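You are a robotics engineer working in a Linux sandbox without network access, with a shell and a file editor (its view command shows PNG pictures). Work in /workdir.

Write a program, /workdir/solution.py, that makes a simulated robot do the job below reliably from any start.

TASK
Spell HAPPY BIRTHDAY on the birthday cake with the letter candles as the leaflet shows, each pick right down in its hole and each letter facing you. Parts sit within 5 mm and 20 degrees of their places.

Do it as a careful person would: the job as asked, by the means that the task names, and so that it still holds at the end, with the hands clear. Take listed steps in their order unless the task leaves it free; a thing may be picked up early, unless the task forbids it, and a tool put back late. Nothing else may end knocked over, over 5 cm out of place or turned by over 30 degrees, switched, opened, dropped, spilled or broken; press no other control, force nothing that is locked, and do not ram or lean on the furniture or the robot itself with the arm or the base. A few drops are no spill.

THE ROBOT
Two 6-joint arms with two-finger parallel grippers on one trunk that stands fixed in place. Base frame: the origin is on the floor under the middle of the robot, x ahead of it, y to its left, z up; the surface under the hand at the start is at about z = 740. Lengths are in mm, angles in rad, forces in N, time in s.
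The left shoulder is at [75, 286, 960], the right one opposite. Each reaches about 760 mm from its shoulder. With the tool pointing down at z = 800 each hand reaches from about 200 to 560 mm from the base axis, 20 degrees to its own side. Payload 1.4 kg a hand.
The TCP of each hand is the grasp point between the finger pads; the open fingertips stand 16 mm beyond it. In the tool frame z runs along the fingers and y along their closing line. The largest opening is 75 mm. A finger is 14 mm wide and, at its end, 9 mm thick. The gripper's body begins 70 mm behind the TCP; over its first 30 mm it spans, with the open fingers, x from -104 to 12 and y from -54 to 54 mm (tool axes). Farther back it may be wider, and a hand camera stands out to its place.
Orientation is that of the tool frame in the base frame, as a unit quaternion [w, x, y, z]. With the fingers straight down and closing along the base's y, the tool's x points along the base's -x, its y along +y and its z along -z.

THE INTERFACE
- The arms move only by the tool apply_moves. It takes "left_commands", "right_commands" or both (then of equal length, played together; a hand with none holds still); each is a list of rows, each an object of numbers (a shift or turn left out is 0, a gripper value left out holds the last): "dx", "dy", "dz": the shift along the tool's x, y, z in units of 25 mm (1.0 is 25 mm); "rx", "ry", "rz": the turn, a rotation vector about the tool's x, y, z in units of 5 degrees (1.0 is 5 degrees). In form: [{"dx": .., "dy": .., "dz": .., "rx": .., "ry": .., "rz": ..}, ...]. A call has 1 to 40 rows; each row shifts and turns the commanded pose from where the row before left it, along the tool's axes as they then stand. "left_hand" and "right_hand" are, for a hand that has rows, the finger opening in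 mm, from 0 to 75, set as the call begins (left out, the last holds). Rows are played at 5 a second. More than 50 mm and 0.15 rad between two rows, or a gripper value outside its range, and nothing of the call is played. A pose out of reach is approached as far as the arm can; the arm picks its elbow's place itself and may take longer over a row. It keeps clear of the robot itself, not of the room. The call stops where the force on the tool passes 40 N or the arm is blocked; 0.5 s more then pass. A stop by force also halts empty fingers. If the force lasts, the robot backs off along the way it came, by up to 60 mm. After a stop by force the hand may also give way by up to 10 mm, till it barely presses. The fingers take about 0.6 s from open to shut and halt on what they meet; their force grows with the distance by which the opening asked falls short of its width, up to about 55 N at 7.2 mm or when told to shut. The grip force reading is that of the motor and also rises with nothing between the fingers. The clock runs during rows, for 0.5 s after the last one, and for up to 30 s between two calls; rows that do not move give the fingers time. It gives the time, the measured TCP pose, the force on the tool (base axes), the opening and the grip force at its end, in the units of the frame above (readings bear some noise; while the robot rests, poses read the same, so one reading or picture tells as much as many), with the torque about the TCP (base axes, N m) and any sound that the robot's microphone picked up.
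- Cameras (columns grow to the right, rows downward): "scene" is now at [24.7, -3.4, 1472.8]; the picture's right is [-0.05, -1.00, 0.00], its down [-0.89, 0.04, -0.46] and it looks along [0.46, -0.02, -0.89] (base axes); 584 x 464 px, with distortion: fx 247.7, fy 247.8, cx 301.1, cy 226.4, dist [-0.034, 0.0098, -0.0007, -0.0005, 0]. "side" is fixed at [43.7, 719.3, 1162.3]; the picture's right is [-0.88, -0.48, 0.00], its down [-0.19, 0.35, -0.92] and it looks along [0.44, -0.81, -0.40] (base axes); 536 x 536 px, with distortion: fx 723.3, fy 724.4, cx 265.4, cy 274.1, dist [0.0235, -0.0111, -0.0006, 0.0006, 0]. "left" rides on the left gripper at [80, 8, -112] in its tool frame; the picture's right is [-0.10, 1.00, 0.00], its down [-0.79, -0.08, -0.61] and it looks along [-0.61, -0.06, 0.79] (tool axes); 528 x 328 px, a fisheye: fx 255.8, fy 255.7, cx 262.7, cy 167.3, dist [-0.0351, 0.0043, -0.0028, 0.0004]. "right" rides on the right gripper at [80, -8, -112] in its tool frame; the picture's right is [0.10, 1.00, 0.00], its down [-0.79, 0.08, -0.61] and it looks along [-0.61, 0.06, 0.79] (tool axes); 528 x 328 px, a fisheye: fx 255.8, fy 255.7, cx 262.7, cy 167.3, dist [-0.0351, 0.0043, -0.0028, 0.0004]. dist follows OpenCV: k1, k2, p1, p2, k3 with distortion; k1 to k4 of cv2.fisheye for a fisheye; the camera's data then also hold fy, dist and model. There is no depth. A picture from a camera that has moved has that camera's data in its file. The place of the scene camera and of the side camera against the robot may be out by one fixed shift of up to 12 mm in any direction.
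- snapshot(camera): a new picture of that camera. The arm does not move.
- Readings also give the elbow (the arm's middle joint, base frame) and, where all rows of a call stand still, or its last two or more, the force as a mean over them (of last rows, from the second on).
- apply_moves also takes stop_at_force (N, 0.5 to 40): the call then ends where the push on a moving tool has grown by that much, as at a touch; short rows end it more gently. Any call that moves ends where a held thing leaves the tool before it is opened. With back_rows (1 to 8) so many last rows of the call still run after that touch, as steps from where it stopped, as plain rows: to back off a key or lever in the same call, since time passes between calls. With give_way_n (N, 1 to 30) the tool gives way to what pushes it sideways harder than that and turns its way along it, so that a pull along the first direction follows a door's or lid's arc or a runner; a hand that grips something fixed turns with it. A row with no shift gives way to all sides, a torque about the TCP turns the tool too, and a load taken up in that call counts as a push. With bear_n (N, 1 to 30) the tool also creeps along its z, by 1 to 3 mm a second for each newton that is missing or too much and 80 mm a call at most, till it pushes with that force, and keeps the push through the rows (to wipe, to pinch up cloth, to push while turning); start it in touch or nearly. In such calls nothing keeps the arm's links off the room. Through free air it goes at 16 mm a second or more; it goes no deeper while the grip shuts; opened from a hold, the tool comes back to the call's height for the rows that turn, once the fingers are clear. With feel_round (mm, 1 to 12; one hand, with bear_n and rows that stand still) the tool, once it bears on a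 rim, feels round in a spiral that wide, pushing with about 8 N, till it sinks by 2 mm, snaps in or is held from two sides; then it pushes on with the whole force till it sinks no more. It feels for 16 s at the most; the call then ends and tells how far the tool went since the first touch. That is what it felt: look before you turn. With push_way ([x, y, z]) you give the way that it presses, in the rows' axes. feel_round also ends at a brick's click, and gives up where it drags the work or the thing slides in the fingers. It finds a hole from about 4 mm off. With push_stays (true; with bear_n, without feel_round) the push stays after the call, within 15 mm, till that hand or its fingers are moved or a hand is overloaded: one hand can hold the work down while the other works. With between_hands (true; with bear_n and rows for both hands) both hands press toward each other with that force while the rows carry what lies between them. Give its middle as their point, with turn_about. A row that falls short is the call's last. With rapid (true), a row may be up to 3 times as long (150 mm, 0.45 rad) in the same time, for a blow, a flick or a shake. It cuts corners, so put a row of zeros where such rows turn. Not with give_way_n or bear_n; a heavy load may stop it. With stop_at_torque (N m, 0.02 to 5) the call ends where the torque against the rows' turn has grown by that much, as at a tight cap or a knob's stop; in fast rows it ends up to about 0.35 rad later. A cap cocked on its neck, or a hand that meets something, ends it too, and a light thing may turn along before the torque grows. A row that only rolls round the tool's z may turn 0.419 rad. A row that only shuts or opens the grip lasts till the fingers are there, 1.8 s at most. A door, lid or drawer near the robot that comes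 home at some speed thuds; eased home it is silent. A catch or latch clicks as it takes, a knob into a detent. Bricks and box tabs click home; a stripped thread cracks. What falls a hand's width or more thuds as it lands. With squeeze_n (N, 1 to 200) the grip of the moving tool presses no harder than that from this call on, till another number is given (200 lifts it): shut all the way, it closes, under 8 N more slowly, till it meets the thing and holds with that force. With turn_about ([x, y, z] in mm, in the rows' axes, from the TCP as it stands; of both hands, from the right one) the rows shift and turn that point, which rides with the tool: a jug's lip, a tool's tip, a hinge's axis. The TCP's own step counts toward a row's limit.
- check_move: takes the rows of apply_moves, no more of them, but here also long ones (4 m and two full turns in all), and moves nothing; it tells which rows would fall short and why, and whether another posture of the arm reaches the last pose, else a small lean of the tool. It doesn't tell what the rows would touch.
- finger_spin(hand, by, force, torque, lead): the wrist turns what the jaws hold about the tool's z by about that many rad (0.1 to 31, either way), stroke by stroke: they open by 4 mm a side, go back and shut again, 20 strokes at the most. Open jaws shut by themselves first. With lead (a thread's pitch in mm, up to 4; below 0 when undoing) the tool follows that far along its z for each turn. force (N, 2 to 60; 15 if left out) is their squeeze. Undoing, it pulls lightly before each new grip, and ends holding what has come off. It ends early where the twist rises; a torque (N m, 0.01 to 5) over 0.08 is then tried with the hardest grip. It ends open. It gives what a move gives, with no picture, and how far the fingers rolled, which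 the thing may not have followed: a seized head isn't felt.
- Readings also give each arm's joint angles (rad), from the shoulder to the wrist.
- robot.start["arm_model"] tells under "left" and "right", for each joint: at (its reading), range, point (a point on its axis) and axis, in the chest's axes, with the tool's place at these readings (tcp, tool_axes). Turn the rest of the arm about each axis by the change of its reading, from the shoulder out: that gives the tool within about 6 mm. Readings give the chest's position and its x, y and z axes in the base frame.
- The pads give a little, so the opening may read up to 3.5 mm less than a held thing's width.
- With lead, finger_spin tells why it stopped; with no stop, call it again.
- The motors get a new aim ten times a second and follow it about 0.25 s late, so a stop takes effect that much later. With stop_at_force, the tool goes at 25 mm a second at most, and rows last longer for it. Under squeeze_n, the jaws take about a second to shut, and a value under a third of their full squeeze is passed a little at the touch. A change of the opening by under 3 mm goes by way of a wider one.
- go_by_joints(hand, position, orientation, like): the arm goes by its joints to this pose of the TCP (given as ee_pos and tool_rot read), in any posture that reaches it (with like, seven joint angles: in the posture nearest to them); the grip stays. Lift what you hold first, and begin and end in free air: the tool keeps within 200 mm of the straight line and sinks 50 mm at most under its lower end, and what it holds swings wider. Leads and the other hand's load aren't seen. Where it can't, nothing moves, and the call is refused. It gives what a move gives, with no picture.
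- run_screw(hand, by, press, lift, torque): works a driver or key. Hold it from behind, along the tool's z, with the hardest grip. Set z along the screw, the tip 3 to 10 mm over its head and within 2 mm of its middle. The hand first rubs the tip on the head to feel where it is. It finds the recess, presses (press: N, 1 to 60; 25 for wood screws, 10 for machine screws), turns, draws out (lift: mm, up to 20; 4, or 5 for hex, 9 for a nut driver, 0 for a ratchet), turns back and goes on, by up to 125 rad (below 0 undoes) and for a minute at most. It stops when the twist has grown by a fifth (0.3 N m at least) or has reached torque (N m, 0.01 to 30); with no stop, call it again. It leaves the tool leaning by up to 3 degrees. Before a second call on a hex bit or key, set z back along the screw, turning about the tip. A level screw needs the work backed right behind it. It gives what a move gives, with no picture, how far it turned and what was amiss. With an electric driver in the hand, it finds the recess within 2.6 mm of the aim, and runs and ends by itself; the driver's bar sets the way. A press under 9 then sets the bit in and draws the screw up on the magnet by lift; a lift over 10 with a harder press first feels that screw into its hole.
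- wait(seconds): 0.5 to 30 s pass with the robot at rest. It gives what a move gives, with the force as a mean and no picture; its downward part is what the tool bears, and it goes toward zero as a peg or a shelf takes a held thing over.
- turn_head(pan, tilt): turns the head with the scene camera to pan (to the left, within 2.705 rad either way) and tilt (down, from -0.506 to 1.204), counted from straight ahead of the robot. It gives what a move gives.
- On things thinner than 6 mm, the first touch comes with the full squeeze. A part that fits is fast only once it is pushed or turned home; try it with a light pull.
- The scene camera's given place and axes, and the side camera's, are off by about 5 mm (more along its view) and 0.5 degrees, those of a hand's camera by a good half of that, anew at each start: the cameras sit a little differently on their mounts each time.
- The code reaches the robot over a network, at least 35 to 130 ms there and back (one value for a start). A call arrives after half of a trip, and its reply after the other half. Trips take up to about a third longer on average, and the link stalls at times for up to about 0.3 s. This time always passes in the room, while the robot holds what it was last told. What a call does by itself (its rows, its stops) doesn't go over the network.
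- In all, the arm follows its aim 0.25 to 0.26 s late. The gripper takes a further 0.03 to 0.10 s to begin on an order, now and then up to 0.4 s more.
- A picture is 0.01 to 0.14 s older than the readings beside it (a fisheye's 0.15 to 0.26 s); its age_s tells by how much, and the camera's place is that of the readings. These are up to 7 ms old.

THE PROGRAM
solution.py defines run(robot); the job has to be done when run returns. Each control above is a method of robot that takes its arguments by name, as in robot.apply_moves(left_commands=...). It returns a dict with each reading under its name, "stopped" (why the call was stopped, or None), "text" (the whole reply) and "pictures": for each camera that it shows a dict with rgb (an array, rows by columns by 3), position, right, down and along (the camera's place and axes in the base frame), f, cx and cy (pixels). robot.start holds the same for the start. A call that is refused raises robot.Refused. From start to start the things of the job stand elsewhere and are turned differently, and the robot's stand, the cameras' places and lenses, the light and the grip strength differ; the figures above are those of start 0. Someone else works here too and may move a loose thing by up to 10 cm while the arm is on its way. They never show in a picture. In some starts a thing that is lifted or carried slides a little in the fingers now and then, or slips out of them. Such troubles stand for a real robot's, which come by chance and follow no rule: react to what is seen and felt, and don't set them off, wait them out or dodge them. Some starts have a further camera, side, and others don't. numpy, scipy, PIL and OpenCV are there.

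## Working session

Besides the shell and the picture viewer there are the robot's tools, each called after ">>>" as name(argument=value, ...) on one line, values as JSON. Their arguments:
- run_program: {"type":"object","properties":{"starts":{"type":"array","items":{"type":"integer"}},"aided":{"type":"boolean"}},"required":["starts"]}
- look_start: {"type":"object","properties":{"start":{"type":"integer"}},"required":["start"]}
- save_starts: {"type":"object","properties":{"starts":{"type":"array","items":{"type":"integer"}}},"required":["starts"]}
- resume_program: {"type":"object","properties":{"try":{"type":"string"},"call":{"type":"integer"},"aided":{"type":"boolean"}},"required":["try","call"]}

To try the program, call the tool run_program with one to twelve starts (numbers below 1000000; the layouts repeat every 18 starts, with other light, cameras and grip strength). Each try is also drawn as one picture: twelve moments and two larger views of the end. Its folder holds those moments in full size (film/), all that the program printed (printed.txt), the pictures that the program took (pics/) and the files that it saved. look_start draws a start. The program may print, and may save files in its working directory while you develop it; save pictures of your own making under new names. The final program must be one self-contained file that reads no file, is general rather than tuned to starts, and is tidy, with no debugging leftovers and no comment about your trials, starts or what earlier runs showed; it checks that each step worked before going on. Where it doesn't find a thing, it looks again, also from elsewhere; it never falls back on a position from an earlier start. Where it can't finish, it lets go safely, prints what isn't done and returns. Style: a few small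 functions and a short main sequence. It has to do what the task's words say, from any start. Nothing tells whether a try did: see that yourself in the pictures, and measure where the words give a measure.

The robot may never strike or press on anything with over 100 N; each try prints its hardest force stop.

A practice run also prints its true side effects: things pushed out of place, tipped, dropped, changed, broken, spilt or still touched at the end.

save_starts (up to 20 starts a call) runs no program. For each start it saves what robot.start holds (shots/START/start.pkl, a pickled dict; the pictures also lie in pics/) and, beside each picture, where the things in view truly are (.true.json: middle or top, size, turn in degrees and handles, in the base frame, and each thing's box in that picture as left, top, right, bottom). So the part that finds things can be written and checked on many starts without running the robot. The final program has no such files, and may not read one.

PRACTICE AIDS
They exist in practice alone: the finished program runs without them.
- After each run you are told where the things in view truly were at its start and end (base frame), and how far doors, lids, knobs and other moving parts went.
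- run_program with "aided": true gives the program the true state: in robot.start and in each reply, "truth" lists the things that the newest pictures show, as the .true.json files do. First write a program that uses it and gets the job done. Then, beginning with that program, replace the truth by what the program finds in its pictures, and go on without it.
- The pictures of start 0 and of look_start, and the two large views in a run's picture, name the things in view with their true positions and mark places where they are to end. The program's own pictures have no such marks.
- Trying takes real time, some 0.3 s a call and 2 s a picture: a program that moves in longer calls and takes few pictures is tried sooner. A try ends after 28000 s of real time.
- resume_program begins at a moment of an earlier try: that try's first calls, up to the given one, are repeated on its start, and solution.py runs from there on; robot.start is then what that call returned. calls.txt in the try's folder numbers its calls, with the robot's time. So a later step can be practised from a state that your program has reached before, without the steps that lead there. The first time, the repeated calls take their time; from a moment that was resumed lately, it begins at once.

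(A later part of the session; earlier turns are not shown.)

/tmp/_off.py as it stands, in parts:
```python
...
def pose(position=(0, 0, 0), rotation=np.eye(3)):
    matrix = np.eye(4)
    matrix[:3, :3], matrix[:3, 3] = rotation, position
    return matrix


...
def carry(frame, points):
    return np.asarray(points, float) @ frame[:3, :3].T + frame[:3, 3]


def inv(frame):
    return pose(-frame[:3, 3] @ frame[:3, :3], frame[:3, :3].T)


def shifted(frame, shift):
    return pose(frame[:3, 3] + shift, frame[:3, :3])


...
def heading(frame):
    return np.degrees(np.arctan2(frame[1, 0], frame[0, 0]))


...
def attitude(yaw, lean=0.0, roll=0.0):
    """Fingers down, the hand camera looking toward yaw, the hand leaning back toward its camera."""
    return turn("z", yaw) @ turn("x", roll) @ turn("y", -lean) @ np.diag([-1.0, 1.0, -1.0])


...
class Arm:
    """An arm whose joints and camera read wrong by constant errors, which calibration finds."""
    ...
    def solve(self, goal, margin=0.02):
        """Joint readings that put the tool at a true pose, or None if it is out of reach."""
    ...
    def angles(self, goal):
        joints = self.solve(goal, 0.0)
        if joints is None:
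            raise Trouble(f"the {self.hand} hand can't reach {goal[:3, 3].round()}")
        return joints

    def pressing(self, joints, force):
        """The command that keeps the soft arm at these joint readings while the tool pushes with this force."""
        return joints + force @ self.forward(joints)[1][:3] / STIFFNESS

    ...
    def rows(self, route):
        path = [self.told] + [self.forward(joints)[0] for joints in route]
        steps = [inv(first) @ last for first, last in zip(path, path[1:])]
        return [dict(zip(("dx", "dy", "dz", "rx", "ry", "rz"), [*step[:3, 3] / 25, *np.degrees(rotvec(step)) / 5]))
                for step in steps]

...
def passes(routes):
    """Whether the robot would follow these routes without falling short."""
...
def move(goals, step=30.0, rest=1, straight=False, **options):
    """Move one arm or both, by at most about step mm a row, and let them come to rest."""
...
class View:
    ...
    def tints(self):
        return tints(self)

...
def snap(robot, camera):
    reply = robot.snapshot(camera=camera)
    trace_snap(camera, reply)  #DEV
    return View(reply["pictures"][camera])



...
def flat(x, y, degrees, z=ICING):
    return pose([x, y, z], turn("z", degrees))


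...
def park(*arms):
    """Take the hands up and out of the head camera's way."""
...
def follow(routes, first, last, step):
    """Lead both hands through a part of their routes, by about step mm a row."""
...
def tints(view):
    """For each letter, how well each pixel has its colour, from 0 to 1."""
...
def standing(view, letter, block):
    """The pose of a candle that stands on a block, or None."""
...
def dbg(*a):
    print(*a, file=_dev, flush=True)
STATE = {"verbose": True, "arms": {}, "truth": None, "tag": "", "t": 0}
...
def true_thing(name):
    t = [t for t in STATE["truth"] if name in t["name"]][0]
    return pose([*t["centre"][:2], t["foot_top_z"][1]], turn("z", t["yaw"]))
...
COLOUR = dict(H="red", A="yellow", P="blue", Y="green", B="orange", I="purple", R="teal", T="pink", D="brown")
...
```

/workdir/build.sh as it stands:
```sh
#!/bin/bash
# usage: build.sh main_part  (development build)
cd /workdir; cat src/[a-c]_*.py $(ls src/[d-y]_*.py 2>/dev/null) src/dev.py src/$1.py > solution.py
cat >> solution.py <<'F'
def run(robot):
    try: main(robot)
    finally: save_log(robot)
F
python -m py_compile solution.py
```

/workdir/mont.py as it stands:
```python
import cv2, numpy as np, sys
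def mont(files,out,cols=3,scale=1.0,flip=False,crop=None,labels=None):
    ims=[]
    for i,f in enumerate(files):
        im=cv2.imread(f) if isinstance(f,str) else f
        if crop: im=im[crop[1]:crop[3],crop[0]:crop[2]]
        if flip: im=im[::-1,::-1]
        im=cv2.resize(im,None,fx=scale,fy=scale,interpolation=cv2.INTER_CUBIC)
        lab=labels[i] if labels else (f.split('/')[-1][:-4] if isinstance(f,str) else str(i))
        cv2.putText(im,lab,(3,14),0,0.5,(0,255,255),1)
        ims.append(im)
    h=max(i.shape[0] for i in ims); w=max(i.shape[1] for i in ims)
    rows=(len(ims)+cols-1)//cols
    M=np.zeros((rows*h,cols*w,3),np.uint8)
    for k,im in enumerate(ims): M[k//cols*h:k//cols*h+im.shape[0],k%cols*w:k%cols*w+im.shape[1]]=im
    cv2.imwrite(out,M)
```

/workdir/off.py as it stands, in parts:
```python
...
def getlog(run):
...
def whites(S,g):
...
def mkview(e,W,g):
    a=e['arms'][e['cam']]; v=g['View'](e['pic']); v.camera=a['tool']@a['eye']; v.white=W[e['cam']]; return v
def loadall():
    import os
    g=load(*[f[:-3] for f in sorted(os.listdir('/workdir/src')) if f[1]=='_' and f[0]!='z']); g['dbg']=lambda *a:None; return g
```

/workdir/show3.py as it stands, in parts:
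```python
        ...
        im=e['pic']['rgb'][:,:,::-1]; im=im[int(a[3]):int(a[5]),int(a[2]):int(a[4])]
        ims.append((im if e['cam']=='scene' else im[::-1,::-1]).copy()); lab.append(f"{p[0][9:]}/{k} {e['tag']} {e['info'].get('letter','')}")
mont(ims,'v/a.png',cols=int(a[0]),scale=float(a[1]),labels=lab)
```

```bash
cd /workdir && python - <<'E'
for s in (6,17,13):
    L=open(f'runs/013_start{s}/dev.txt').read().split('\n'); print(s,'   cols: side*yaw=-135..90 step15 (0 is 10th)')
    L=[l for l in L if l and not l.startswith('    ')]
    for i in range(0,len(L)-4,5): print(L[i][:50].ljust(50),' '.join(l.split()[-1] for l in L[i+1:i+5]))
E
```

```text
6    cols: side*yaw=-135..90 step15 (0 is 10th)
right red le [284.0, -211.0, 779.0] -108.0         OOOOOOOOOOOOOOOO OOOOOOOOOOOOOOOO .OOOOOOOOOOOOOO. .OOOOOOOgggOOOO.
left yellow [228.0, 222.0, 779.0] -66.0            ggggOOOOOOOOOOOg ggggggOxxOOOOggg .gggggOxxxOOOgg. .ggggggxxxgggg..
left blue l [271.0, 299.0, 779.0] -66.0            .OOOOOOOOOOOOOOO ..OOOOOOOOOOOOOO ..OOOOOOOOOOOOOO ...OOOOgggggOOOO
left green  [207.0, 270.0, 779.0] -66.0            xxxxxxgOxxxOgxxx .xxxxxgaxxxggxxx ..xxxxgaxxxxgxxx ..xxxxg....xgxx.
left orange [293.0, 252.0, 779.0] -66.0            .OOOOOOOOOOOOOOO .OOOOOOOOOOOOOOO .OOOOOOOOOOOOOOO ..OOOOOOgggOOOOO
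right purple [251.0, -308.0, 779.0] -108.0         .gOOOOOOOOOOOOOO ..OOOOOOOOOOOOOO ..OOOOOOOaxOOOOO ...OOOgggaxxgOOO
left teal l [186.0, 317.0, 779.0] -66.0            .xxxxxxxxxxxxxxx ..xxxxxxaxxxxxxx ...xxxxxaxxxxxxx ....xxx......xxx
left red le [249.0, 346.0, 779.0] -66.0            ..gOOOOOOOOOOOOO ...OOOOOOOOOOOOO ...OOOOOOOaaOOOO ....OOOgggaxgOOO
right green  [268.0, -259.0, 779.0] -108.0         gOOOOOOOOOOOOOOO .OOOOOOOOOOOOOOO ..OOOOOOOOOOOOOO ..OOOOOgggggOOO.
17    cols: side*yaw=-135..90 step15 (0 is 10th)
left yellow [223.0, 157.0, 779.0] -97.0            gggggOOOOOOOOOg. ggggggOOOOOOOg.. gggggggOOOOOgg.. ggggggggggggg...
left blue l [300.0, 201.0, 779.0] -97.0            OOOOOOOOOOOOOOOO OOOOOOOOOOOOOOOO .OOOOOOOOOOOOOO. .OOOOOOOOgOOOOO.
left green  [229.0, 209.0, 779.0] -97.0            gggOOOOOOOOOOOOO gggOgOOaOOOOOOg. gggOggOxxgOOOgg. .ggOgggxxxgggg..
left orange [294.0, 149.0, 779.0] -97.0            OOOOOOOOOOOOOOO. OOOOOOOOOOOOOOO. OOOOOOOOOOOOOOO. OOOOOOOOgggOOO..
left teal l [236.0, 260.0, 779.0] -97.0            gggOOOOOOOOOOOOO .ggOOOOOxxOOOOOO .gOOOOOOxxxOOOOO ..OOOgggaxxgggO.
13    cols: side*yaw=-135..90 step15 (0 is 10th)
left yellow [240.0, 349.0, 779.0] -107.0           ..gOOOOOOOOOOOOO ...OOOOOOOaaOOOO ...OOOOOOOaxOOOO ....OOOgggaxxgOO
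left green  [255.0, 399.0, 779.0] -107.0           ...OOOOOOOOOOOOO ....OOOOOOOOOOOO ....OOOOOOOOOOOO .....OOOgggggOOO
left teal l [271.0, 448.0, 779.0] -107.0           ....OOOOOOOOOOOO ....OOOOOOOOOOOO .....OOOOOOOOOOO .....OOOOOggOOOO
```

View /workdir/runs/013_start6/film.png

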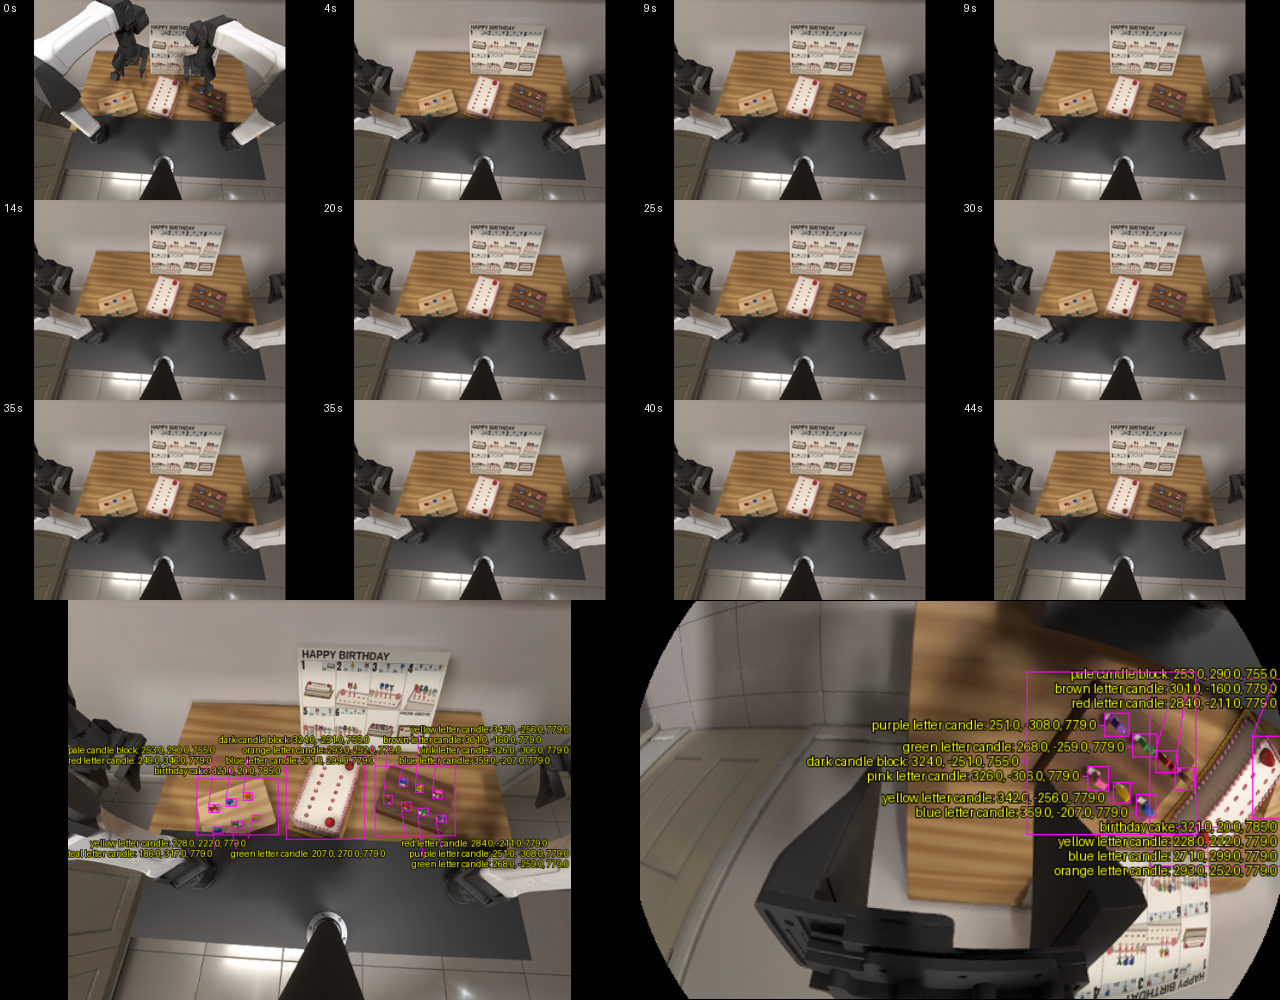

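```bash
cd /workdir && cat > src/exp8.py <<'E'
def main(robot):
    arms=[Arm(robot,h) for h in ('left','right')]
    STATE['verbose']=False
    park(*arms)
    import re
    for centre in ([186,317],[207,270],[228,222],[223,157],[249,346]):
      for arm in arms:
        dbg(arm.hand,centre)
        for lean in ((-35,-25,-15,-8,6) if arm.side>0 else (12,20,28,38)):
            row=''
            for yaw in range(-135,91,15):
                tool=pose([*centre,801],attitude(arm.side*yaw,lean))
                r=[arm.solve(shifted(tool,[0,0,h]),0.08) for h in (45,0)]
                if any(x is None for x in r): row+='.'; continue
                legs=np.linspace([arm.aim]+r[:-1],r,9,axis=1)[:,1:]
                text=robot.check_move(**{arm.hand+'_commands':arm.rows(legs.reshape(-1,6))})['text']
                m=re.search(r'short: row ([\d, ]+)',text); rows=[int(x) for x in re.findall(r'\d+',m.group(1))] if m else []
                row+='O' if not rows else ('x' if 16 in rows and 8 in rows else 'g' if 16 in rows else 'a' if 8 in rows else 'p')
            dbg('  ',lean,row)
E
./build.sh exp8
```

```text
(no output)
```

>>> run_program(starts=[6], aided=true)

```text
start 6: the program ran to its end; ended at 47 s after 468 calls; force stops 0; side effects: none; picture: runs/014_start6/film.png
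truly, at the start (base frame, mm): birthday cake middle [321.0, 20.0, 785.0], turned 164.0 degrees; red letter candle middle [284.0, -211.0, 779.0], turned -108.0 degrees; yellow letter candle middle [228.0, 222.0, 779.0], turned -66.0 degrees; blue letter candle middle [271.0, 299.0, 779.0], turned -66.0 degrees; blue letter candle middle [359.0, -207.0, 779.0], turned -108.0 degrees; green letter candle middle [207.0, 270.0, 779.0], turned -66.0 degrees; orange letter candle middle [293.0, 252.0, 779.0], turned -66.0 degrees; purple letter candle middle [251.0, -308.0, 779.0], turned -108.0 degrees; teal letter candle middle [186.0, 317.0, 779.0], turned -66.0 degrees; pink letter candle middle [326.0, -306.0, 779.0], turned -108.0 degrees; red letter candle middle [249.0, 346.0, 779.0], turned -66.0 degrees; brown letter candle middle [301.0, -160.0, 779.0], turned -108.0 degrees; yellow letter candle middle [342.0, -256.0, 779.0], turned -108.0 degrees; green letter candle middle [268.0, -259.0, 779.0], turned -108.0 degrees; dark candle block middle [324.0, -251.0, 755.0], turned -108.0 degrees; pale candle block middle [253.0, 290.0, 755.0], turned -66.0 degrees
truly, at the end (base frame, mm): birthday cake middle [321.0, 20.0, 785.0], turned 164.0 degrees; red letter candle middle [284.0, -211.0, 779.0], turned -108.0 degrees; yellow letter candle middle [228.0, 222.0, 779.0], turned -66.0 degrees; blue letter candle middle [271.0, 299.0, 779.0], turned -66.0 degrees; blue letter candle middle [359.0, -207.0, 779.0], turned -108.0 degrees; green letter candle middle [207.0, 270.0, 779.0], turned -66.0 degrees; orange letter candle middle [293.0, 252.0, 779.0], turned -66.0 degrees; purple letter candle middle [251.0, -308.0, 779.0], turned -108.0 degrees; teal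 letter candle middle [186.0, 317.0, 779.0], turned -66.0 degrees; pink letter candle middle [326.0, -306.0, 779.0], turned -108.0 degrees; red letter candle middle [249.0, 346.0, 779.0], turned -66.0 degrees; brown letter candle middle [301.0, -160.0, 779.0], turned -108.0 degrees; yellow letter candle middle [342.0, -256.0, 779.0], turned -108.0 degrees; green letter candle middle [268.0, -259.0, 779.0], turned -108.0 degrees; pale candle block middle [253.0, 290.0, 755.0], turned -66.0 degrees; dark candle block middle [324.0, -251.0, 755.0], turned -108.0 degrees
```

```bash
cd /workdir && grep -v '^    ' runs/014_start6/dev.txt | tr '\n' ' ' | sed 's/left/\nleft/g; s/right/\nright/g'
```

```text
left [186, 317]    -35 .xxxxxaaaOaaaxxx    -25 .xxxxaaaOOOaaaxx    -15 ..xxxxxaOaaaxxxx    -8 .xxxxxxxOaxxxxxx    6 ..xxxxxxxxxxxxxx 
right [186, 317]    12 ................    20 ................    28 ................    38 ...xxx.......... 
left [207, 270]    -35 xxxxxxOOOOOOOxxx    -25 xxxxxxOOOOOOOxxx    -15 xxxxxxOOOOOOOxxx    -8 xxxxxxgOOOOOgxxx    6 .xxxxxgaxxxOgxxx 
right [207, 270]    12 ................    20 ................    28 ...xxx..........    38 .xxxxxxg........ 
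left [228, 222]    -35 xxxOOOOOOOOOOOOO    -25 xxxOOOOOOOOOOOOO    -15 xxxOOOOOOOOOOOOO    -8 xxxOOOOOOOOOOOOO    6 gggOgOOOOOOOOOgO 
right [228, 222]    12 ................    20 ..gOggOO........    28 gggOggggg.......    38 OOOOgggggx...... 
left [223, 157]    -35 xxxxOOOOOOOOOOOx    -25 xxxxOOOOOOOOOOOx    -15 xxxggOOOOOOOOOgg    -8 xxxggOOOOOOOOOg.    6 ggggggOOOOOOOgg. 
right [223, 157]    12 ggggggOOOOOO....    20 gggggggOOOOO....    28 ggggggggggg.....    38 ggggggggggg..... 
left [249, 346]    -35 .xxOOOOOOOOOOOOO    -25 .xxOOOOOOOOOOOOO    -15 .ggOOOOOOOOOOOOO    -8 ..gOOOOOOOOOOOOO    6 ..OOOOOOOOOOOOOO 
right [249, 346]    12 ................    20 ................    28 ................    38 ................ 
```

```bash
cd /workdir && cat > src/exp8.py <<'E'
def main(robot):
    arms=[Arm(robot,h) for h in ('left','right')]
    STATE['verbose']=False
    park(*arms); arm=arms[0]
    import re
    move({arm:pose([330,320,930],attitude(-45,-10))})
    for centre in ([176,317],[186,317],[196,317],[186,302],[186,332],[197,270]):
        dbg(centre)
        for lean in (-15,-25,-35,-45):
            row=''
            for yaw in (-66,-51,-36,-21):
                tool=pose([*centre,801],attitude(yaw,lean))
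                r=[arm.solve(shifted(tool,h),0.08) for h in ([70,0,30],[0,0,0],[0,0,12],[0,0,24],[0,0,36],[0,0,48])]
                if any(x is None for x in r): row+='.....|'; continue
                legs=np.linspace([arm.aim]+r[:-1],r,5,axis=1)[:,1:]
                text=robot.check_move(**{arm.hand+'_commands':arm.rows(legs.reshape(-1,6))})['text']
                m=re.search(r'short: row ([\d, ]+)',text); rows=[int(x) for x in re.findall(r'\d+',m.group(1))] if m else []
                row+=''.join('x' if k in rows else 'O' for k in (8,12,16,20,24))+'|'
            dbg('  ',lean,row)
E
./build.sh exp8
```

```text
(no output)
```

>>> run_program(starts=[6], aided=true)

```text
start 6: the program ran to its end; ended at 18 s after 98 calls; force stops 0; side effects: none; picture: runs/015_start6/film.png
truly, at the start (base frame, mm): birthday cake middle [321.0, 20.0, 785.0], turned 164.0 degrees; red letter candle middle [284.0, -211.0, 779.0], turned -108.0 degrees; yellow letter candle middle [228.0, 222.0, 779.0], turned -66.0 degrees; blue letter candle middle [271.0, 299.0, 779.0], turned -66.0 degrees; blue letter candle middle [359.0, -207.0, 779.0], turned -108.0 degrees; green letter candle middle [207.0, 270.0, 779.0], turned -66.0 degrees; orange letter candle middle [293.0, 252.0, 779.0], turned -66.0 degrees; purple letter candle middle [251.0, -308.0, 779.0], turned -108.0 degrees; teal letter candle middle [186.0, 317.0, 779.0], turned -66.0 degrees; pink letter candle middle [326.0, -306.0, 779.0], turned -108.0 degrees; red letter candle middle [249.0, 346.0, 779.0], turned -66.0 degrees; brown letter candle middle [301.0, -160.0, 779.0], turned -108.0 degrees; yellow letter candle middle [342.0, -256.0, 779.0], turned -108.0 degrees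; green letter candle middle [268.0, -259.0, 779.0], turned -108.0 degrees; dark candle block middle [324.0, -251.0, 755.0], turned -108.0 degrees; pale candle block middle [253.0, 290.0, 755.0], turned -66.0 degrees
truly, at the end (base frame, mm): birthday cake middle [321.0, 20.0, 785.0], turned 164.0 degrees; red letter candle middle [284.0, -211.0, 779.0], turned -108.0 degrees; yellow letter candle middle [228.0, 222.0, 779.0], turned -66.0 degrees; blue letter candle middle [271.0, 299.0, 779.0], turned -66.0 degrees; blue letter candle middle [359.0, -207.0, 779.0], turned -108.0 degrees; green letter candle middle [207.0, 270.0, 779.0], turned -66.0 degrees; orange letter candle middle [293.0, 252.0, 779.0], turned -66.0 degrees; purple letter candle middle [251.0, -308.0, 779.0], turned -108.0 degrees; teal letter candle middle [186.0, 317.0, 779.0], turned -66.0 degrees; pink letter candle middle [326.0, -306.0, 779.0], turned -108.0 degrees; red letter candle middle [249.0, 346.0, 779.0], turned -66.0 degrees; brown letter candle middle [301.0, -160.0, 779.0], turned -108.0 degrees; yellow letter candle middle [342.0, -256.0, 779.0], turned -108.0 degrees; green letter candle middle [268.0, -259.0, 779.0], turned -108.0 degrees; pale candle block middle [253.0, 290.0, 755.0], turned -66.0 degrees; dark candle block middle [324.0, -251.0, 755.0], turned -108.0 degrees
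```

```bash
cd /workdir && grep -v '^    ' runs/015_start6/dev.txt | tr '\n' ' ' | sed 's/\[/\n[/g'
```

```text
[176, 317]    -15 xOOOO|xOOOO|xOOOO|xxxOO|    -25 xOOOO|xOxOO|xOxOO|xOxOO|    -35 xOOOO|xOOOO|xOOOO|xxxxx|    -45 xxxxx|xxxxx|xxxxx|xxxxx| 
[186, 317]    -15 xOOOO|xOOOO|xOOOO|xxxOO|    -25 xOOOO|xOOOO|xxxOO|xxxOx|    -35 xOOOO|xOOOO|xOOOO|xxxxx|    -45 xxxxx|xxxxx|xxxxx|xxxxx| 
[196, 317]    -15 xOOOO|xOOOO|xOOOO|OOOOO|    -25 xOOOO|xOOOO|xxxOx|OOOOO|    -35 xOOOO|xOOOO|xxxOx|OOOOO|    -45 xxxxx|xxxxx|xxxxx|OOOOO| 
[186, 302]    -15 xOOOO|xOOOO|xOxOO|xxxOO|    -25 xOOOO|xOOOO|xxxOO|xxxOx|    -35 xOOOO|xOOOO|xOxOO|xxxxx|    -45 xxxxx|xxxxx|xxxxx|xxxxx| 
[186, 332]    -15 xOOOO|xOOOO|xOOOO|xxxOO|    -25 xOOOO|xOOOO|xxxOO|xxxOx|    -35 xOOOO|xOOOO|xOOOO|xxxxx|    -45 xxxxx|xxxxx|xxxxx|xxxxx| 
[197, 270]    -15 xOOOO|xOOOO|OOxOO|OOOOO|    -25 xOOOO|xOOOO|OxxOx|OOOOO|    -35 xOOOO|xOOOO|xxxOx|OOOOO|    -45 xxxxx|xxxxx|xxxxx|OOOOO| 
```

```bash
cd /workdir && cat > src/exp8.py <<'E'
def main(robot):
    arms=[Arm(robot,h) for h in ('left','right')]
    STATE['verbose']=False
    park(*arms); snap(robot,'scene')
    for arm,name,trials in ((arms[0],'pale c',[(52,[45,0,0],14,6),(52,[30,0,0],20,9),(-15,[-60,0,0],20,9)]),(arms[1],'dark c',[(52,[40,0,0],10,4),(-15,[-40,0,0],16,7)])):
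      for y,way,press,pull in trials:
        way=np.array(way,float); block=true_thing(name); spot=carry(block,[0,y,0]); down=np.array([0,0,-press*1.0]); push=down+pull*way/np.linalg.norm(way); z=np.zeros(3); up=np.array([0,0,75])
        keys=[(spot+up,z),(spot,z),(spot,down),(spot,push),(spot+way,push),(spot+way,down),(spot+way,z),(spot+way+up,z)]
        rot=attitude(heading(block)+90-90*arm.side+20*arm.side,0)
        route=[arm.pressing(arm.angles(pose(p,rot)@pose([0,0,-16])),f) for p,f in keys]
        dbg('pass',passes({arm:route}),block[:3,3],heading(block))
        move({arm:arm.tool(route[0])},opening=0,squeeze_n=10)
        STATE['verbose']=True
        for i in range(1,8): follow({arm:route},i,i,6 if 1<i<7 else 15)
        STATE['verbose']=False
        park(arm); snap(robot,'scene'); b=true_thing(name); dbg('after',b[:3,3],heading(b))
E
./build.sh exp8
```

```text
(no output)
```

>>> run_program(starts=[14], aided=true)

```text
start 14: the program crashed; ended at 70 s after 34 calls; force stops 1, the hardest at 40 N; side effects: bd block l is still touched; bd y5 is still touched; picture: runs/016_start14/film.png
truly, at the start (base frame, mm): birthday cake middle [350.0, 90.0, 785.0], turned 35.0 degrees; red letter candle middle [327.0, -203.0, 779.0], turned -85.0 degrees; yellow letter candle middle [394.0, 373.0, 779.0], turned -99.0 degrees; blue letter candle middle [472.0, 414.0, 779.0], turned -99.0 degrees; blue letter candle middle [395.0, -170.0, 779.0], turned -85.0 degrees; green letter candle middle [403.0, 425.0, 779.0], turned -99.0 degrees; orange letter candle middle [465.0, 362.0, 779.0], turned -99.0 degrees; purple letter candle middle [336.0, -306.0, 779.0], turned -85.0 degrees; teal letter candle middle [411.0, 476.0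, 779.0], turned -99.0 degrees; pink letter candle middle [403.0, -274.0, 779.0], turned -85.0 degrees; red letter candle middle [480.0, 465.0, 779.0], turned -99.0 degrees; brown letter candle middle [323.0, -150.0, 779.0], turned -85.0 degrees; yellow letter candle middle [399.0, -222.0, 779.0], turned -85.0 degrees; green letter candle middle [331.0, -254.0, 779.0], turned -85.0 degrees; dark candle block middle [380.0, -224.0, 755.0], turned -85.0 degrees; pale candle block middle [452.0, 416.0, 755.0], turned -99.0 degrees
truly, at the end (base frame, mm): birthday cake middle [350.0, 90.0, 785.0], turned 35.0 degrees; red letter candle middle [327.0, -203.0, 779.0], turned -85.0 degrees; yellow letter candle middle [394.0, 373.0, 779.0], turned -99.0 degrees; blue letter candle middle [472.0, 413.0, 779.0], turned -99.0 degrees; blue letter candle middle [395.0, -170.0, 779.0], turned -85.0 degrees; green letter candle middle [402.0, 425.0, 779.0], turned 155.0 degrees; orange letter candle middle [465.0, 362.0, 779.0], turned -86.0 degrees; purple letter candle middle [336.0, -306.0, 779.0], turned -85.0 degrees; teal letter candle middle [410.0, 476.0, 779.0], turned -99.0 degrees; pink letter candle middle [403.0, -274.0, 779.0], turned -85.0 degrees; red letter candle middle [479.0, 465.0, 779.0], turned -99.0 degrees; brown letter candle middle [323.0, -150.0, 779.0], turned -85.0 degrees; yellow letter candle middle [399.0, -222.0, 779.0], turned -85.0 degrees; green letter candle middle [331.0, -254.0, 779.0], turned -85.0 degrees; pale candle block middle [452.0, 416.0, 755.0], turned -99.0 degrees; dark candle block middle [380.0, -224.0, 755.0], turned -85.0 degrees
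Traceback (most recent call last):
  File "solution.py", line 1096, in run
    try: main(robot)
         ~~~~^^^^^^^
  File "solution.py", line 1092, in main
    for i in range(1,8): follow({arm:route},i,i,6 if 1<i<7 else 15)
                         ~~~~~~^^^^^^^^^^^^^^^^^^^^^^^^^^^^^^^^^^^^
  File "solution.py", line 725, in follow
    play(filled)
    ~~~~^^^^^^^^
  File "solution.py", line 193, in play
    raise Trouble(f"a move was cut short ({reply['stopped'] or 'out of reach'})")
<run_path>.Trouble: a move was cut short (stopped in row 4 (left hand): the force on the tool passed its limit at 40 N (the readings are from after the stop); the commanded pose is now the measured one)
```

```bash
cd /workdir && cut -c1-130 runs/016_start14/dev.txt
```

```text
pass True [452. 416. 770.] -99.0
    l 10.2 [504.4 409.  787.7] err [1.1 1.3 2.2] [ 0.  -0.3  0.2] F [-2.9 -0.4  1.1] w 0.4 0.1 
    l 12.6 [503.1 407.7 783.2] err [26.5 13.9 40. ] [ 4.1 -5.9 -0.1] F [-0.2  0.5 12.4] w 0.2 0.2 
    l 14.9 [505.3 407.  783.7] err [-19.5  12.4  31.5] [3.3 3.8 2. ] F [-4.2 -0.1 12.3] w 0.0 0.1 
    l 17.1 [509.5 407.1 782. ] err [-57.1  12.3  38.1] [ 2.4 12.4  2.8] F [-10.9   0.4  14.2] w 0.0 0.1 
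    l 19.3 [508.6 407.5 782.8] err [-12.4  12.5  47.5] [3.8 2.7 0.8] F [ 2.7  1.  15. ] w 0.0 0.1 
    l 21.9 [545.2 410.  788.3] err [-2.9  1.2  2.3] [0.3 0.6 0.4] F [ 8.1  1.6 -1.7] w 0.1 0.1 
    l 23.7 [547.1 410.  858.1] err [-1.2  1.  -2.6] [0.3 0.4 0. ] F [ 0.4  1.  -0.1] w 0.1 0.0 
after [452. 416. 770.] -99.0
pass True [452. 416. 770.] -99.0
    l 35.5 [503.2 410.  789. ] err [-0.2  0.8  2.7] [-0.1 -0.2  0.4] F [-2.   0.   0.2] w 0.1 0.0 
    l 38.6 [500.7 407.6 781.8] err [37.1 19.5 55.8] [ 5.9 -8.2 -0.3] F [ 0.6  1.4 18.2] w 0.5 0.1 
    l 41.8 [503.7 406.2 782.3] err [-32.8  17.4  42.4] [4.4 7.  3.1] F [-9.6 -1.2 18.5] w 0.0 0.1 
    l 43.3 [506.3 407.  781.6] err [-57.2  17.9  49.4] [ 4.1 12.2  2.9] F [-11.5   0.3  21. ] w 0.0 0.1 
    l 46.5 [504.1 406.6 781.1] err [11.9 18.4 62.4] [ 5.9 -2.6  0.1] F [ 0.8  0.  19.2] w 0.0 0.2 
    l 49.9 [510.4 408.6 786.6] err [-22.7  -0.1   0.5] [0.2 5.2 0.9] F [1.4 0.4 1.8] w 0.1 0.1 
    l 51.4 [531.4 410.3 857.2] err [-1.6  0.8 -3.4] [0.3 0.5 0.1] F [-7.3 -0.6 -1.9] w 0.3 0.2 
after [452. 416. 770.] -99.0
pass True [452. 416. 770.] -99.0
    l 63.0 [439.  420.4 795.4] err [2.2 1.2 9.8] [ 0.2 -0.7  0.1] F [0.1 1.7 7.7] w 0.1 0.1 
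    l 65.7 [439.  416.2 790.5] err [36.9 21.  49.9] [ 4.1 -8.1  0.5] F [-0.9  3.4 22.9] w 0.1 0.1 
    l 68.9 [418.1 414.4 787.7] err [89.9 24.5 42.2] [  4.9 -20.    0.8] F [ 5.9  1.8 21.7] w 0.9 2.4 
    l 70.2 [417.9 416.8 786.1] err [146.7  29.4  29. ] [  6.4 -21.   -0. ] F [1.9 0.9 0.8] w 0.2 0.3 ['stopped in row 4 (left hand
```

```bash
cd /workdir && cat > src/exp8.py <<'E'
def main(robot):
    arms=[Arm(robot,h) for h in ('left','right')]
    STATE['verbose']=False
    park(*arms); snap(robot,'scene')
    for arm,name in ((arms[0],'pale c'),(arms[1],'dark c')):
        block=true_thing(name); rot=attitude(heading(block)+90-90*arm.side,10)
        keys=[(110,70),(110,-14),(85,-14),(65,-14),(45,-14),(25,-14),(110,-14),(110,70)]
        route=[arm.angles(pose(carry(block,[0,y,z]),rot)@pose([0,0,-16])) for y,z in keys]
        dbg('pass',passes({arm:route}),block[:3,3],heading(block))
        move({arm:arm.tool(route[0])},opening=0,squeeze_n=10)
        STATE['verbose']=True
        for i in range(1,8): follow({arm:route},i,i,6 if 1<i<7 else 15)
        STATE['verbose']=False
        park(arm); snap(robot,'scene'); b=true_thing(name); dbg('after',b[:3,3],heading(b))
E
./build.sh exp8
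```

```text
(no output)
```

>>> run_program(starts=[15], aided=true)

```text
start 15: the program ran to its end; ended at 52 s after 28 calls; force stops 0; side effects: none; picture: runs/017_start15/film.png
truly, at the start (base frame, mm): birthday cake middle [338.0, 78.0, 785.0], turned -171.0 degrees; red letter candle middle [339.0, -286.0, 779.0], turned -61.0 degrees; yellow letter candle middle [277.0, 314.0, 779.0], turned -78.0 degrees; blue letter candle middle [336.0, 380.0, 779.0], turned -78.0 degrees; blue letter candle middle [388.0, -227.0, 779.0], turned -61.0 degrees; green letter candle middle [267.0, 365.0, 779.0], turned -78.0 degrees; orange letter candle middle [347.0, 329.0, 779.0], turned -78.0 degrees; purple letter candle middle [389.0, -376.0, 779.0], turned -61.0 degrees; teal letter candle middle [257.0, 416.0, 779.0], turned -78.0 degrees; pink letter candle middle [438.0, -319.0, 779.0], turned -61.0 degrees; red letter candle middle [325.0, 430.0, 779.0], turned -78.0 degrees; brown letter candle middle [314.0, -239.0, 779.0], turned -61.0 degrees; yellow letter candle middle [412.0, -273.0, 779.0], turned -61.0 degrees; green letter candle middle [364.0, -330.0, 779.0], turned -61.0 degrees; pale candle block middle [317.0, 375.0, 755.0], turned -78.0 degrees; dark candle block middle [396.0, -283.0, 755.0], turned -61.0 degrees
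truly, at the end (base frame, mm): birthday cake middle [338.0, 78.0, 785.0], turned -171.0 degrees; red letter candle middle [304.0, -305.0, 779.0], turned -63.0 degrees; yellow letter candle middle [230.0, 310.0, 779.0], turned -81.0 degrees; blue letter candle middle [293.0, 373.0, 779.0], turned -82.0 degrees; blue letter candle middle [355.0, -247.0, 779.0], turned -64.0 degrees; green letter candle middle [222.0, 361.0, 779.0], turned -81.0 degrees; orange letter candle middle [301.0, 321.0, 779.0], turned -82.0 degrees; purple letter candle middle [351.0, -395.0, 779.0], turned -62.0 degrees; teal letter candle middle [214.0, 413.0, 779.0], turned -81.0 degrees; pink letter candle middle [401.0, -340.0, 779.0], turned -63.0 degrees; red letter candle middle [283.0, 424.0, 779.0], turned -81.0 degrees; brown letter candle middle [281.0, -256.0, 779.0], turned -63.0 degrees; yellow letter candle middle [379.0, -293.0, 779.0], turned -63.0 degrees; green letter candle middle [327.0, -349.0, 779.0], turned -63.0 degrees; pale candle block middle [273.0, 369.0, 755.0], turned -81.0 degrees; dark candle block middle [361.0, -303.0, 755.0], turned -63.0 degrees
```

```bash
cd /workdir && cut -c1-130 runs/017_start15/dev.txt
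```

```text
pass True [317. 375. 770.] -78.0
    l 9.9 [424.8 400.7 772.3] err [0.6 0.  0.6] [-0.  -0.3  0.2] F [0.  0.2 0.9] w 0.7 0.0 
    l 11.4 [406.  396.3 771.4] err [ 6.3  1.5 -0.5] [ 0.2 -1.2 -0. ] F [ 5.9  2.3 -3. ] w 0.7 0.1 
    l 12.8 [399.  395.  773.6] err [19.   4.8  1.9] [ 0.8 -3.9  0. ] F [ 4.   0.4 -1. ] w 0.6 0.1 
    l 14.2 [378.9 391.2 773.8] err [18.6  5.3  2.5] [ 0.8 -3.8 -0.2] F [ 6.7  1.7 -2.4] w 0.6 0.1 
    l 15.5 [360.1 386.7 775.8] err [18.9  4.1  3.8] [ 0.8 -4.  -0.4] F [3.9 1.3 0. ] w 0.6 0.0 
    l 19.1 [425.  401.5 772.8] err [1.2 0.  1.2] [ 0.  -0.3  0. ] F [-1.8 -1.1 -0.4] w 0.8 0.0 
    l 20.9 [422.7 399.5 852.1] err [-1.4 -1.4 -3.6] [-0.3  0.4  0.1] F [0.4 0.4 0. ] w 0.8 0.0 
after [273. 369. 770.] -81.0
pass True [ 396. -283.  770.] -61.0
    r 33.7 [ 494.3 -234.3  773.1] err [ 0.4 -0.8  1.1] [ 0.  -0.1 -0.1] F [-0.1  0.2  0.6] w 0.0 10.5 
    r 35.2 [ 475.7 -239.6  769.9] err [ 3.7  3.4 -2.1] [-0.  -0.4  0.2] F [ 2.9  0.9 -0.6] w 0.0 10.2 
    r 36.6 [ 471.4 -244.8  774.2] err [17.4  8.   2.2] [ 1.1 -3.4  1. ] F [ 3.2  1.9 -0.9] w 0.0 10.5 
    r 38.0 [ 458.2 -254.4  775.8] err [21.4  8.6  4.4] [ 1.3 -4.3  0.9] F [ 6.8  2.4 -1.2] w 0.0 10.9 
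    r 39.4 [ 439.  -264.9  776.7] err [19.8  7.8  4.7] [ 1.3 -4.   0.8] F [3.5 2.3 1. ] w 0.0 10.6 
    r 42.9 [ 494.2 -234.8  772.2] err [ 0.8 -1.3  0.6] [ 0.2 -0.1  0.1] F [-4.5  0.   0.9] w 0.0 10.2 
    r 44.7 [ 492.  -234.8  852.1] err [-1.8 -1.8 -3.7] [0.1 0.5 0.1] F [ 4.5  0.1 -1. ] w 0.0 10.7 
after [ 361. -303.  770.] -63.0
```

```bash
cd /workdir && cat > an19.py <<'E'
from off import *
import numpy as np
g=loadall(); globals().update({k:v for k,v in g.items() if k[0]!='_'})
for run in sorted(os.path.basename(d) for d in glob.glob('runs/'+sys.argv[1]+'*')):
    st,S,L=getlog(run); rows=[]
    for e in S:
        if e['tag']=='station' and e['truth'] and e['cam']!='scene':
            a=e['arms'][e['cam']]; i=e['info']; c=a['tool']@i['held']
            ck=[t for t in e['truth'] if 'birthday' in t['name']]
            ts=[t for t in e['truth'] if COLOUR[i['letter']]+' letter' in t['name']]
            if not ck or not ts: rows.append((i['letter']+str(i['hole']),None)); continue
            tc=flat(*ck[0]['centre'][:2],ck[0]['yaw']); t=max(ts,key=lambda t:t['centre'][2])
            true=carry(inv(tc),t['centre']); mod=carry(inv(i['cake'])@c,[0,0,29.5])
            rows.append((i['letter']+str(i['hole']),true-mod,t['tilt']))
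    print(run,' '.join(f"{r[0]}:{r[1][0]:.0f},{r[1][2]:.0f},t{r[2]}" if r[1] is not None else r[0]+':?' for r in rows))
E
python an19.py '01[12]'
```

```text
011_start0 H0:1,3,t1 A1:-0,1,t2 P2:-1,3,t2 P3:5,3,t3 Y4:-1,-0,t1 B5:3,4,t0 I6:1,1,t4 R7:-3,4,t2 T8:-1,2,t2 H9:-3,2,t1 D10:1,4,t2 A11:2,2,t2 Y12:-0,2,t4
011_start1 H0:-3,4,t2 A1:1,0,t1 P2:0,1,t2 P3:3,2,t2 Y4:1,-1,t1 B5:-1,4,t1 I6:-1,-1,t2 R7:0,3,t1 H9:-5,2,t1 D10:2,5,t2 Y12:-4,2,t2
011_start12 H0:-3,3,t0 A1:-0,1,t0 P2:-1,2,t1 P3:2,3,t3 Y4:-0,1,t0 B5:3,5,t1 I6:-1,0,t2 R7:-2,3,t1 T8:-2,1,t2 H9:-0,1,t1 D10:2,5,t2 A11:1,3,t2 Y12:3,1,t2
011_start3 H0:-1,2,t0 A1:-1,2,t1 P2:-1,3,t1 P3:3,3,t3 Y4:0,-0,t1 B5:2,5,t1 I6:1,-1,t2 R7:-2,2,t2 T8:2,5,t2 H9:-3,2,t1 D10:-0,5,t2 A11:0,2,t4 Y12:3,1,t2
011_start4 H0:-0,2,t1 A1:0,2,t1 P2:-0,2,t1 P3:3,2,t2 Y4:-1,0,t1 B5:3,4,t0 I6:-4,-2,t1 R7:-2,4,t1 T8:0,3,t2 H9:-2,1,t3 D10:2,3,t2 A11:1,5,t2 Y12:2,0,t2
011_start5 H0:-2,2,t1 A1:0,1,t1 P2:-1,3,t2 P3:-8,10,t3 Y4:-2,4,t4 B5:0,3,t1 I6:0,-6,t3 R7:-6,6,t1 H9:-4,-5,t2 D10:-5,-1,t4 A11:0,-1,t6 Y12:-4,-4,t3
012_start20 H0:-1,1,t1 A1:2,-1,t1 P2:-0,2,t2 P3:2,5,t4 P3:2,5,t4 Y4:0,0,t1 B5:3,2,t1 I6:-0,3,t2 R7:1,1,t1 T8:1,2,t4 H9:-1,1,t1 D10:-2,5,t2 A11:5,4,t1 Y12:3,2,t1
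012_start23 H0:-4,1,t3 A1:-1,0,t2 P2:-0,1,t2 P3:2,9,t3 P3:3,7,t3
012_start24 B5:-3,3,t1 I6:-1,0,t3 T8:-2,1,t3
012_start25 H0:1,4,t1 A1:-1,3,t2 P2:-1,1,t1 P3:2,2,t3 Y4:0,1,t0 B5:1,4,t1 I6:-1,-1,t1 R7:-2,2,t1 T8:0,1,t3 H9:-5,-1,t1 D10:-0,3,t3 A11:2,2,t0 Y12:1,3,t2
012_start26 
012_start27 H0:-4,2,t2 A1:0,0,t2 P2:0,1,t1 P3:-0,2,t2 Y4:2,-3,t0 B5:0,3,t1 I6:1,0,t1 R7:0,-1,t1 T8:1,1,t2 H9:-3,-1,t2 D10:-2,4,t2 A11:-0,0,t2 Y12:-1,1,t2
012_start28 H0:-1,6,t1 A1:-0,1,t2 P2:-0,3,t0 P3:0,2,t1 Y4:4,-1,t1 B5:3,3,t1 I6:-4,1,t2 R7:0,2,t2 T8:-3,4,t4 H9:-4,-0,t1 D10:-0,3,t3 A11:2,8,t1 Y12:-1,0,t2
012_start29 H0:1,3,t1 A1:1,-2,t1 P2:-1,3,t1 P3:2,-5,t0 Y4:-0,-1,t1 B5:3,2,t1 I6:-2,1,t2 R7:-1,-0,t1 T8:-0,1,t3 H9:-2,-0,t1 D10:-0,2,t2 A11:1,4,t2 Y12:-0,-0,t4
```

```bash
cd /workdir && awk '/===== 10/,/===== 11/' runs/012_start24/dev.txt | grep -v ^check | cut -c1-150; python - <<'E'
from off import *
import numpy as np
g=loadall(); globals().update({k:v for k,v in g.items() if k[0]!='_'})
st,S,L=getlog('012_start24'); W=whites(S,g); ims=[];lab=[]
for k,e in enumerate(S):
    if e['cam']=='right' and e['tag'] in('survey','above','at') :
        v=mkview(e,W,g)
        if e['tag']=='survey':
            c=standing(v,'D',e['info']['block']); print(k,e['t'],STATE['overlap'],None if c is None else c[:3,3])
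        if k>len(S)-45: ims.append(e['pic']['rgb'][::-1,::-1,::-1].copy()); lab.append(f"{k} {e['tag']}"); ims.append(np.repeat(np.uint8(v.tints['D']*255)[::-1,::-1,None],3,2).copy()); lab.append('D')
mont(ims[:12],'v/a.png',cols=4,scale=0.75,labels=lab[:12])
E
```

```text
===== 10 D 766.6
TROUBLE no D is to be seen [237.1 478.2 979.6] 75.3
cake [408.3  41.6] -89 room 193 511 [(array([249.3, 295.5]), -66), (array([ 333.6, -240.5]), -108)] gap 15
[('birthd', [410.0, 32.0, 785.0], -90.0, 0), ('pale c', [253.0, 290.0, 755.0], -66.0, 0), ('dark c', [323.0, -251.0, 755.0], -109.0, 0)]
standing [ 301.9 -162.7  749.1] -105 ([301.0, -160.0, 779.0], -109.0, 2) ['A', 'H', 'P', 'Y']
grip 0 20
fit above [ 304.4 -158.4  745.6] -105 0.46
fit at [ 303.  -156.3  744.1] -106 0.24
TROUBLE the D isn't where it should be [ 302.3 -158.5  795.9] 26.6
cake [408.3  41.6] -89 room 193 553 [(array([249.3, 295.5]), -66), (array([ 509.6, -180.1]), -99)] gap -24
[('birthd', [410.0, 32.0, 785.0], -90.0, 0), ('pale c', [253.0, 290.0, 755.0], -66.0, 0), ('dark c', [323.0, -251.0, 755.0], -109.0, 0)]
TROUBLE no D is to be seen [ 460.6 -161.   901.7] 74.8
cake [408.3  41.6] -89 room 193 553 [(array([249.3, 295.5]), -66), (array([ 509.6, -180.1]), -99)] gap -24
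[('birthd', [410.0, 32.0, 785.0], -90.0, 0), ('pale c', [253.0, 290.0, 755.0], -66.0, 0), ('dark c', [323.0, -251.0, 755.0], -109.0, 0)]
===== 11 A 851.4
80 522.6 [0.77, 0.13] [ 302.7 -159.8  749.9]
84 548.7 [0.56, 0.15, 0.11] [ 302.6 -161.9  749. ]
100 666.4 [0.72, 0.13, 0.14] [ 302.8 -160.   749.9]
116 785.3 [0.1] None
120 808.5 [0.58, 0.08] [ 301.9 -162.7  749.1]
126 844.3 [0.19] None
```

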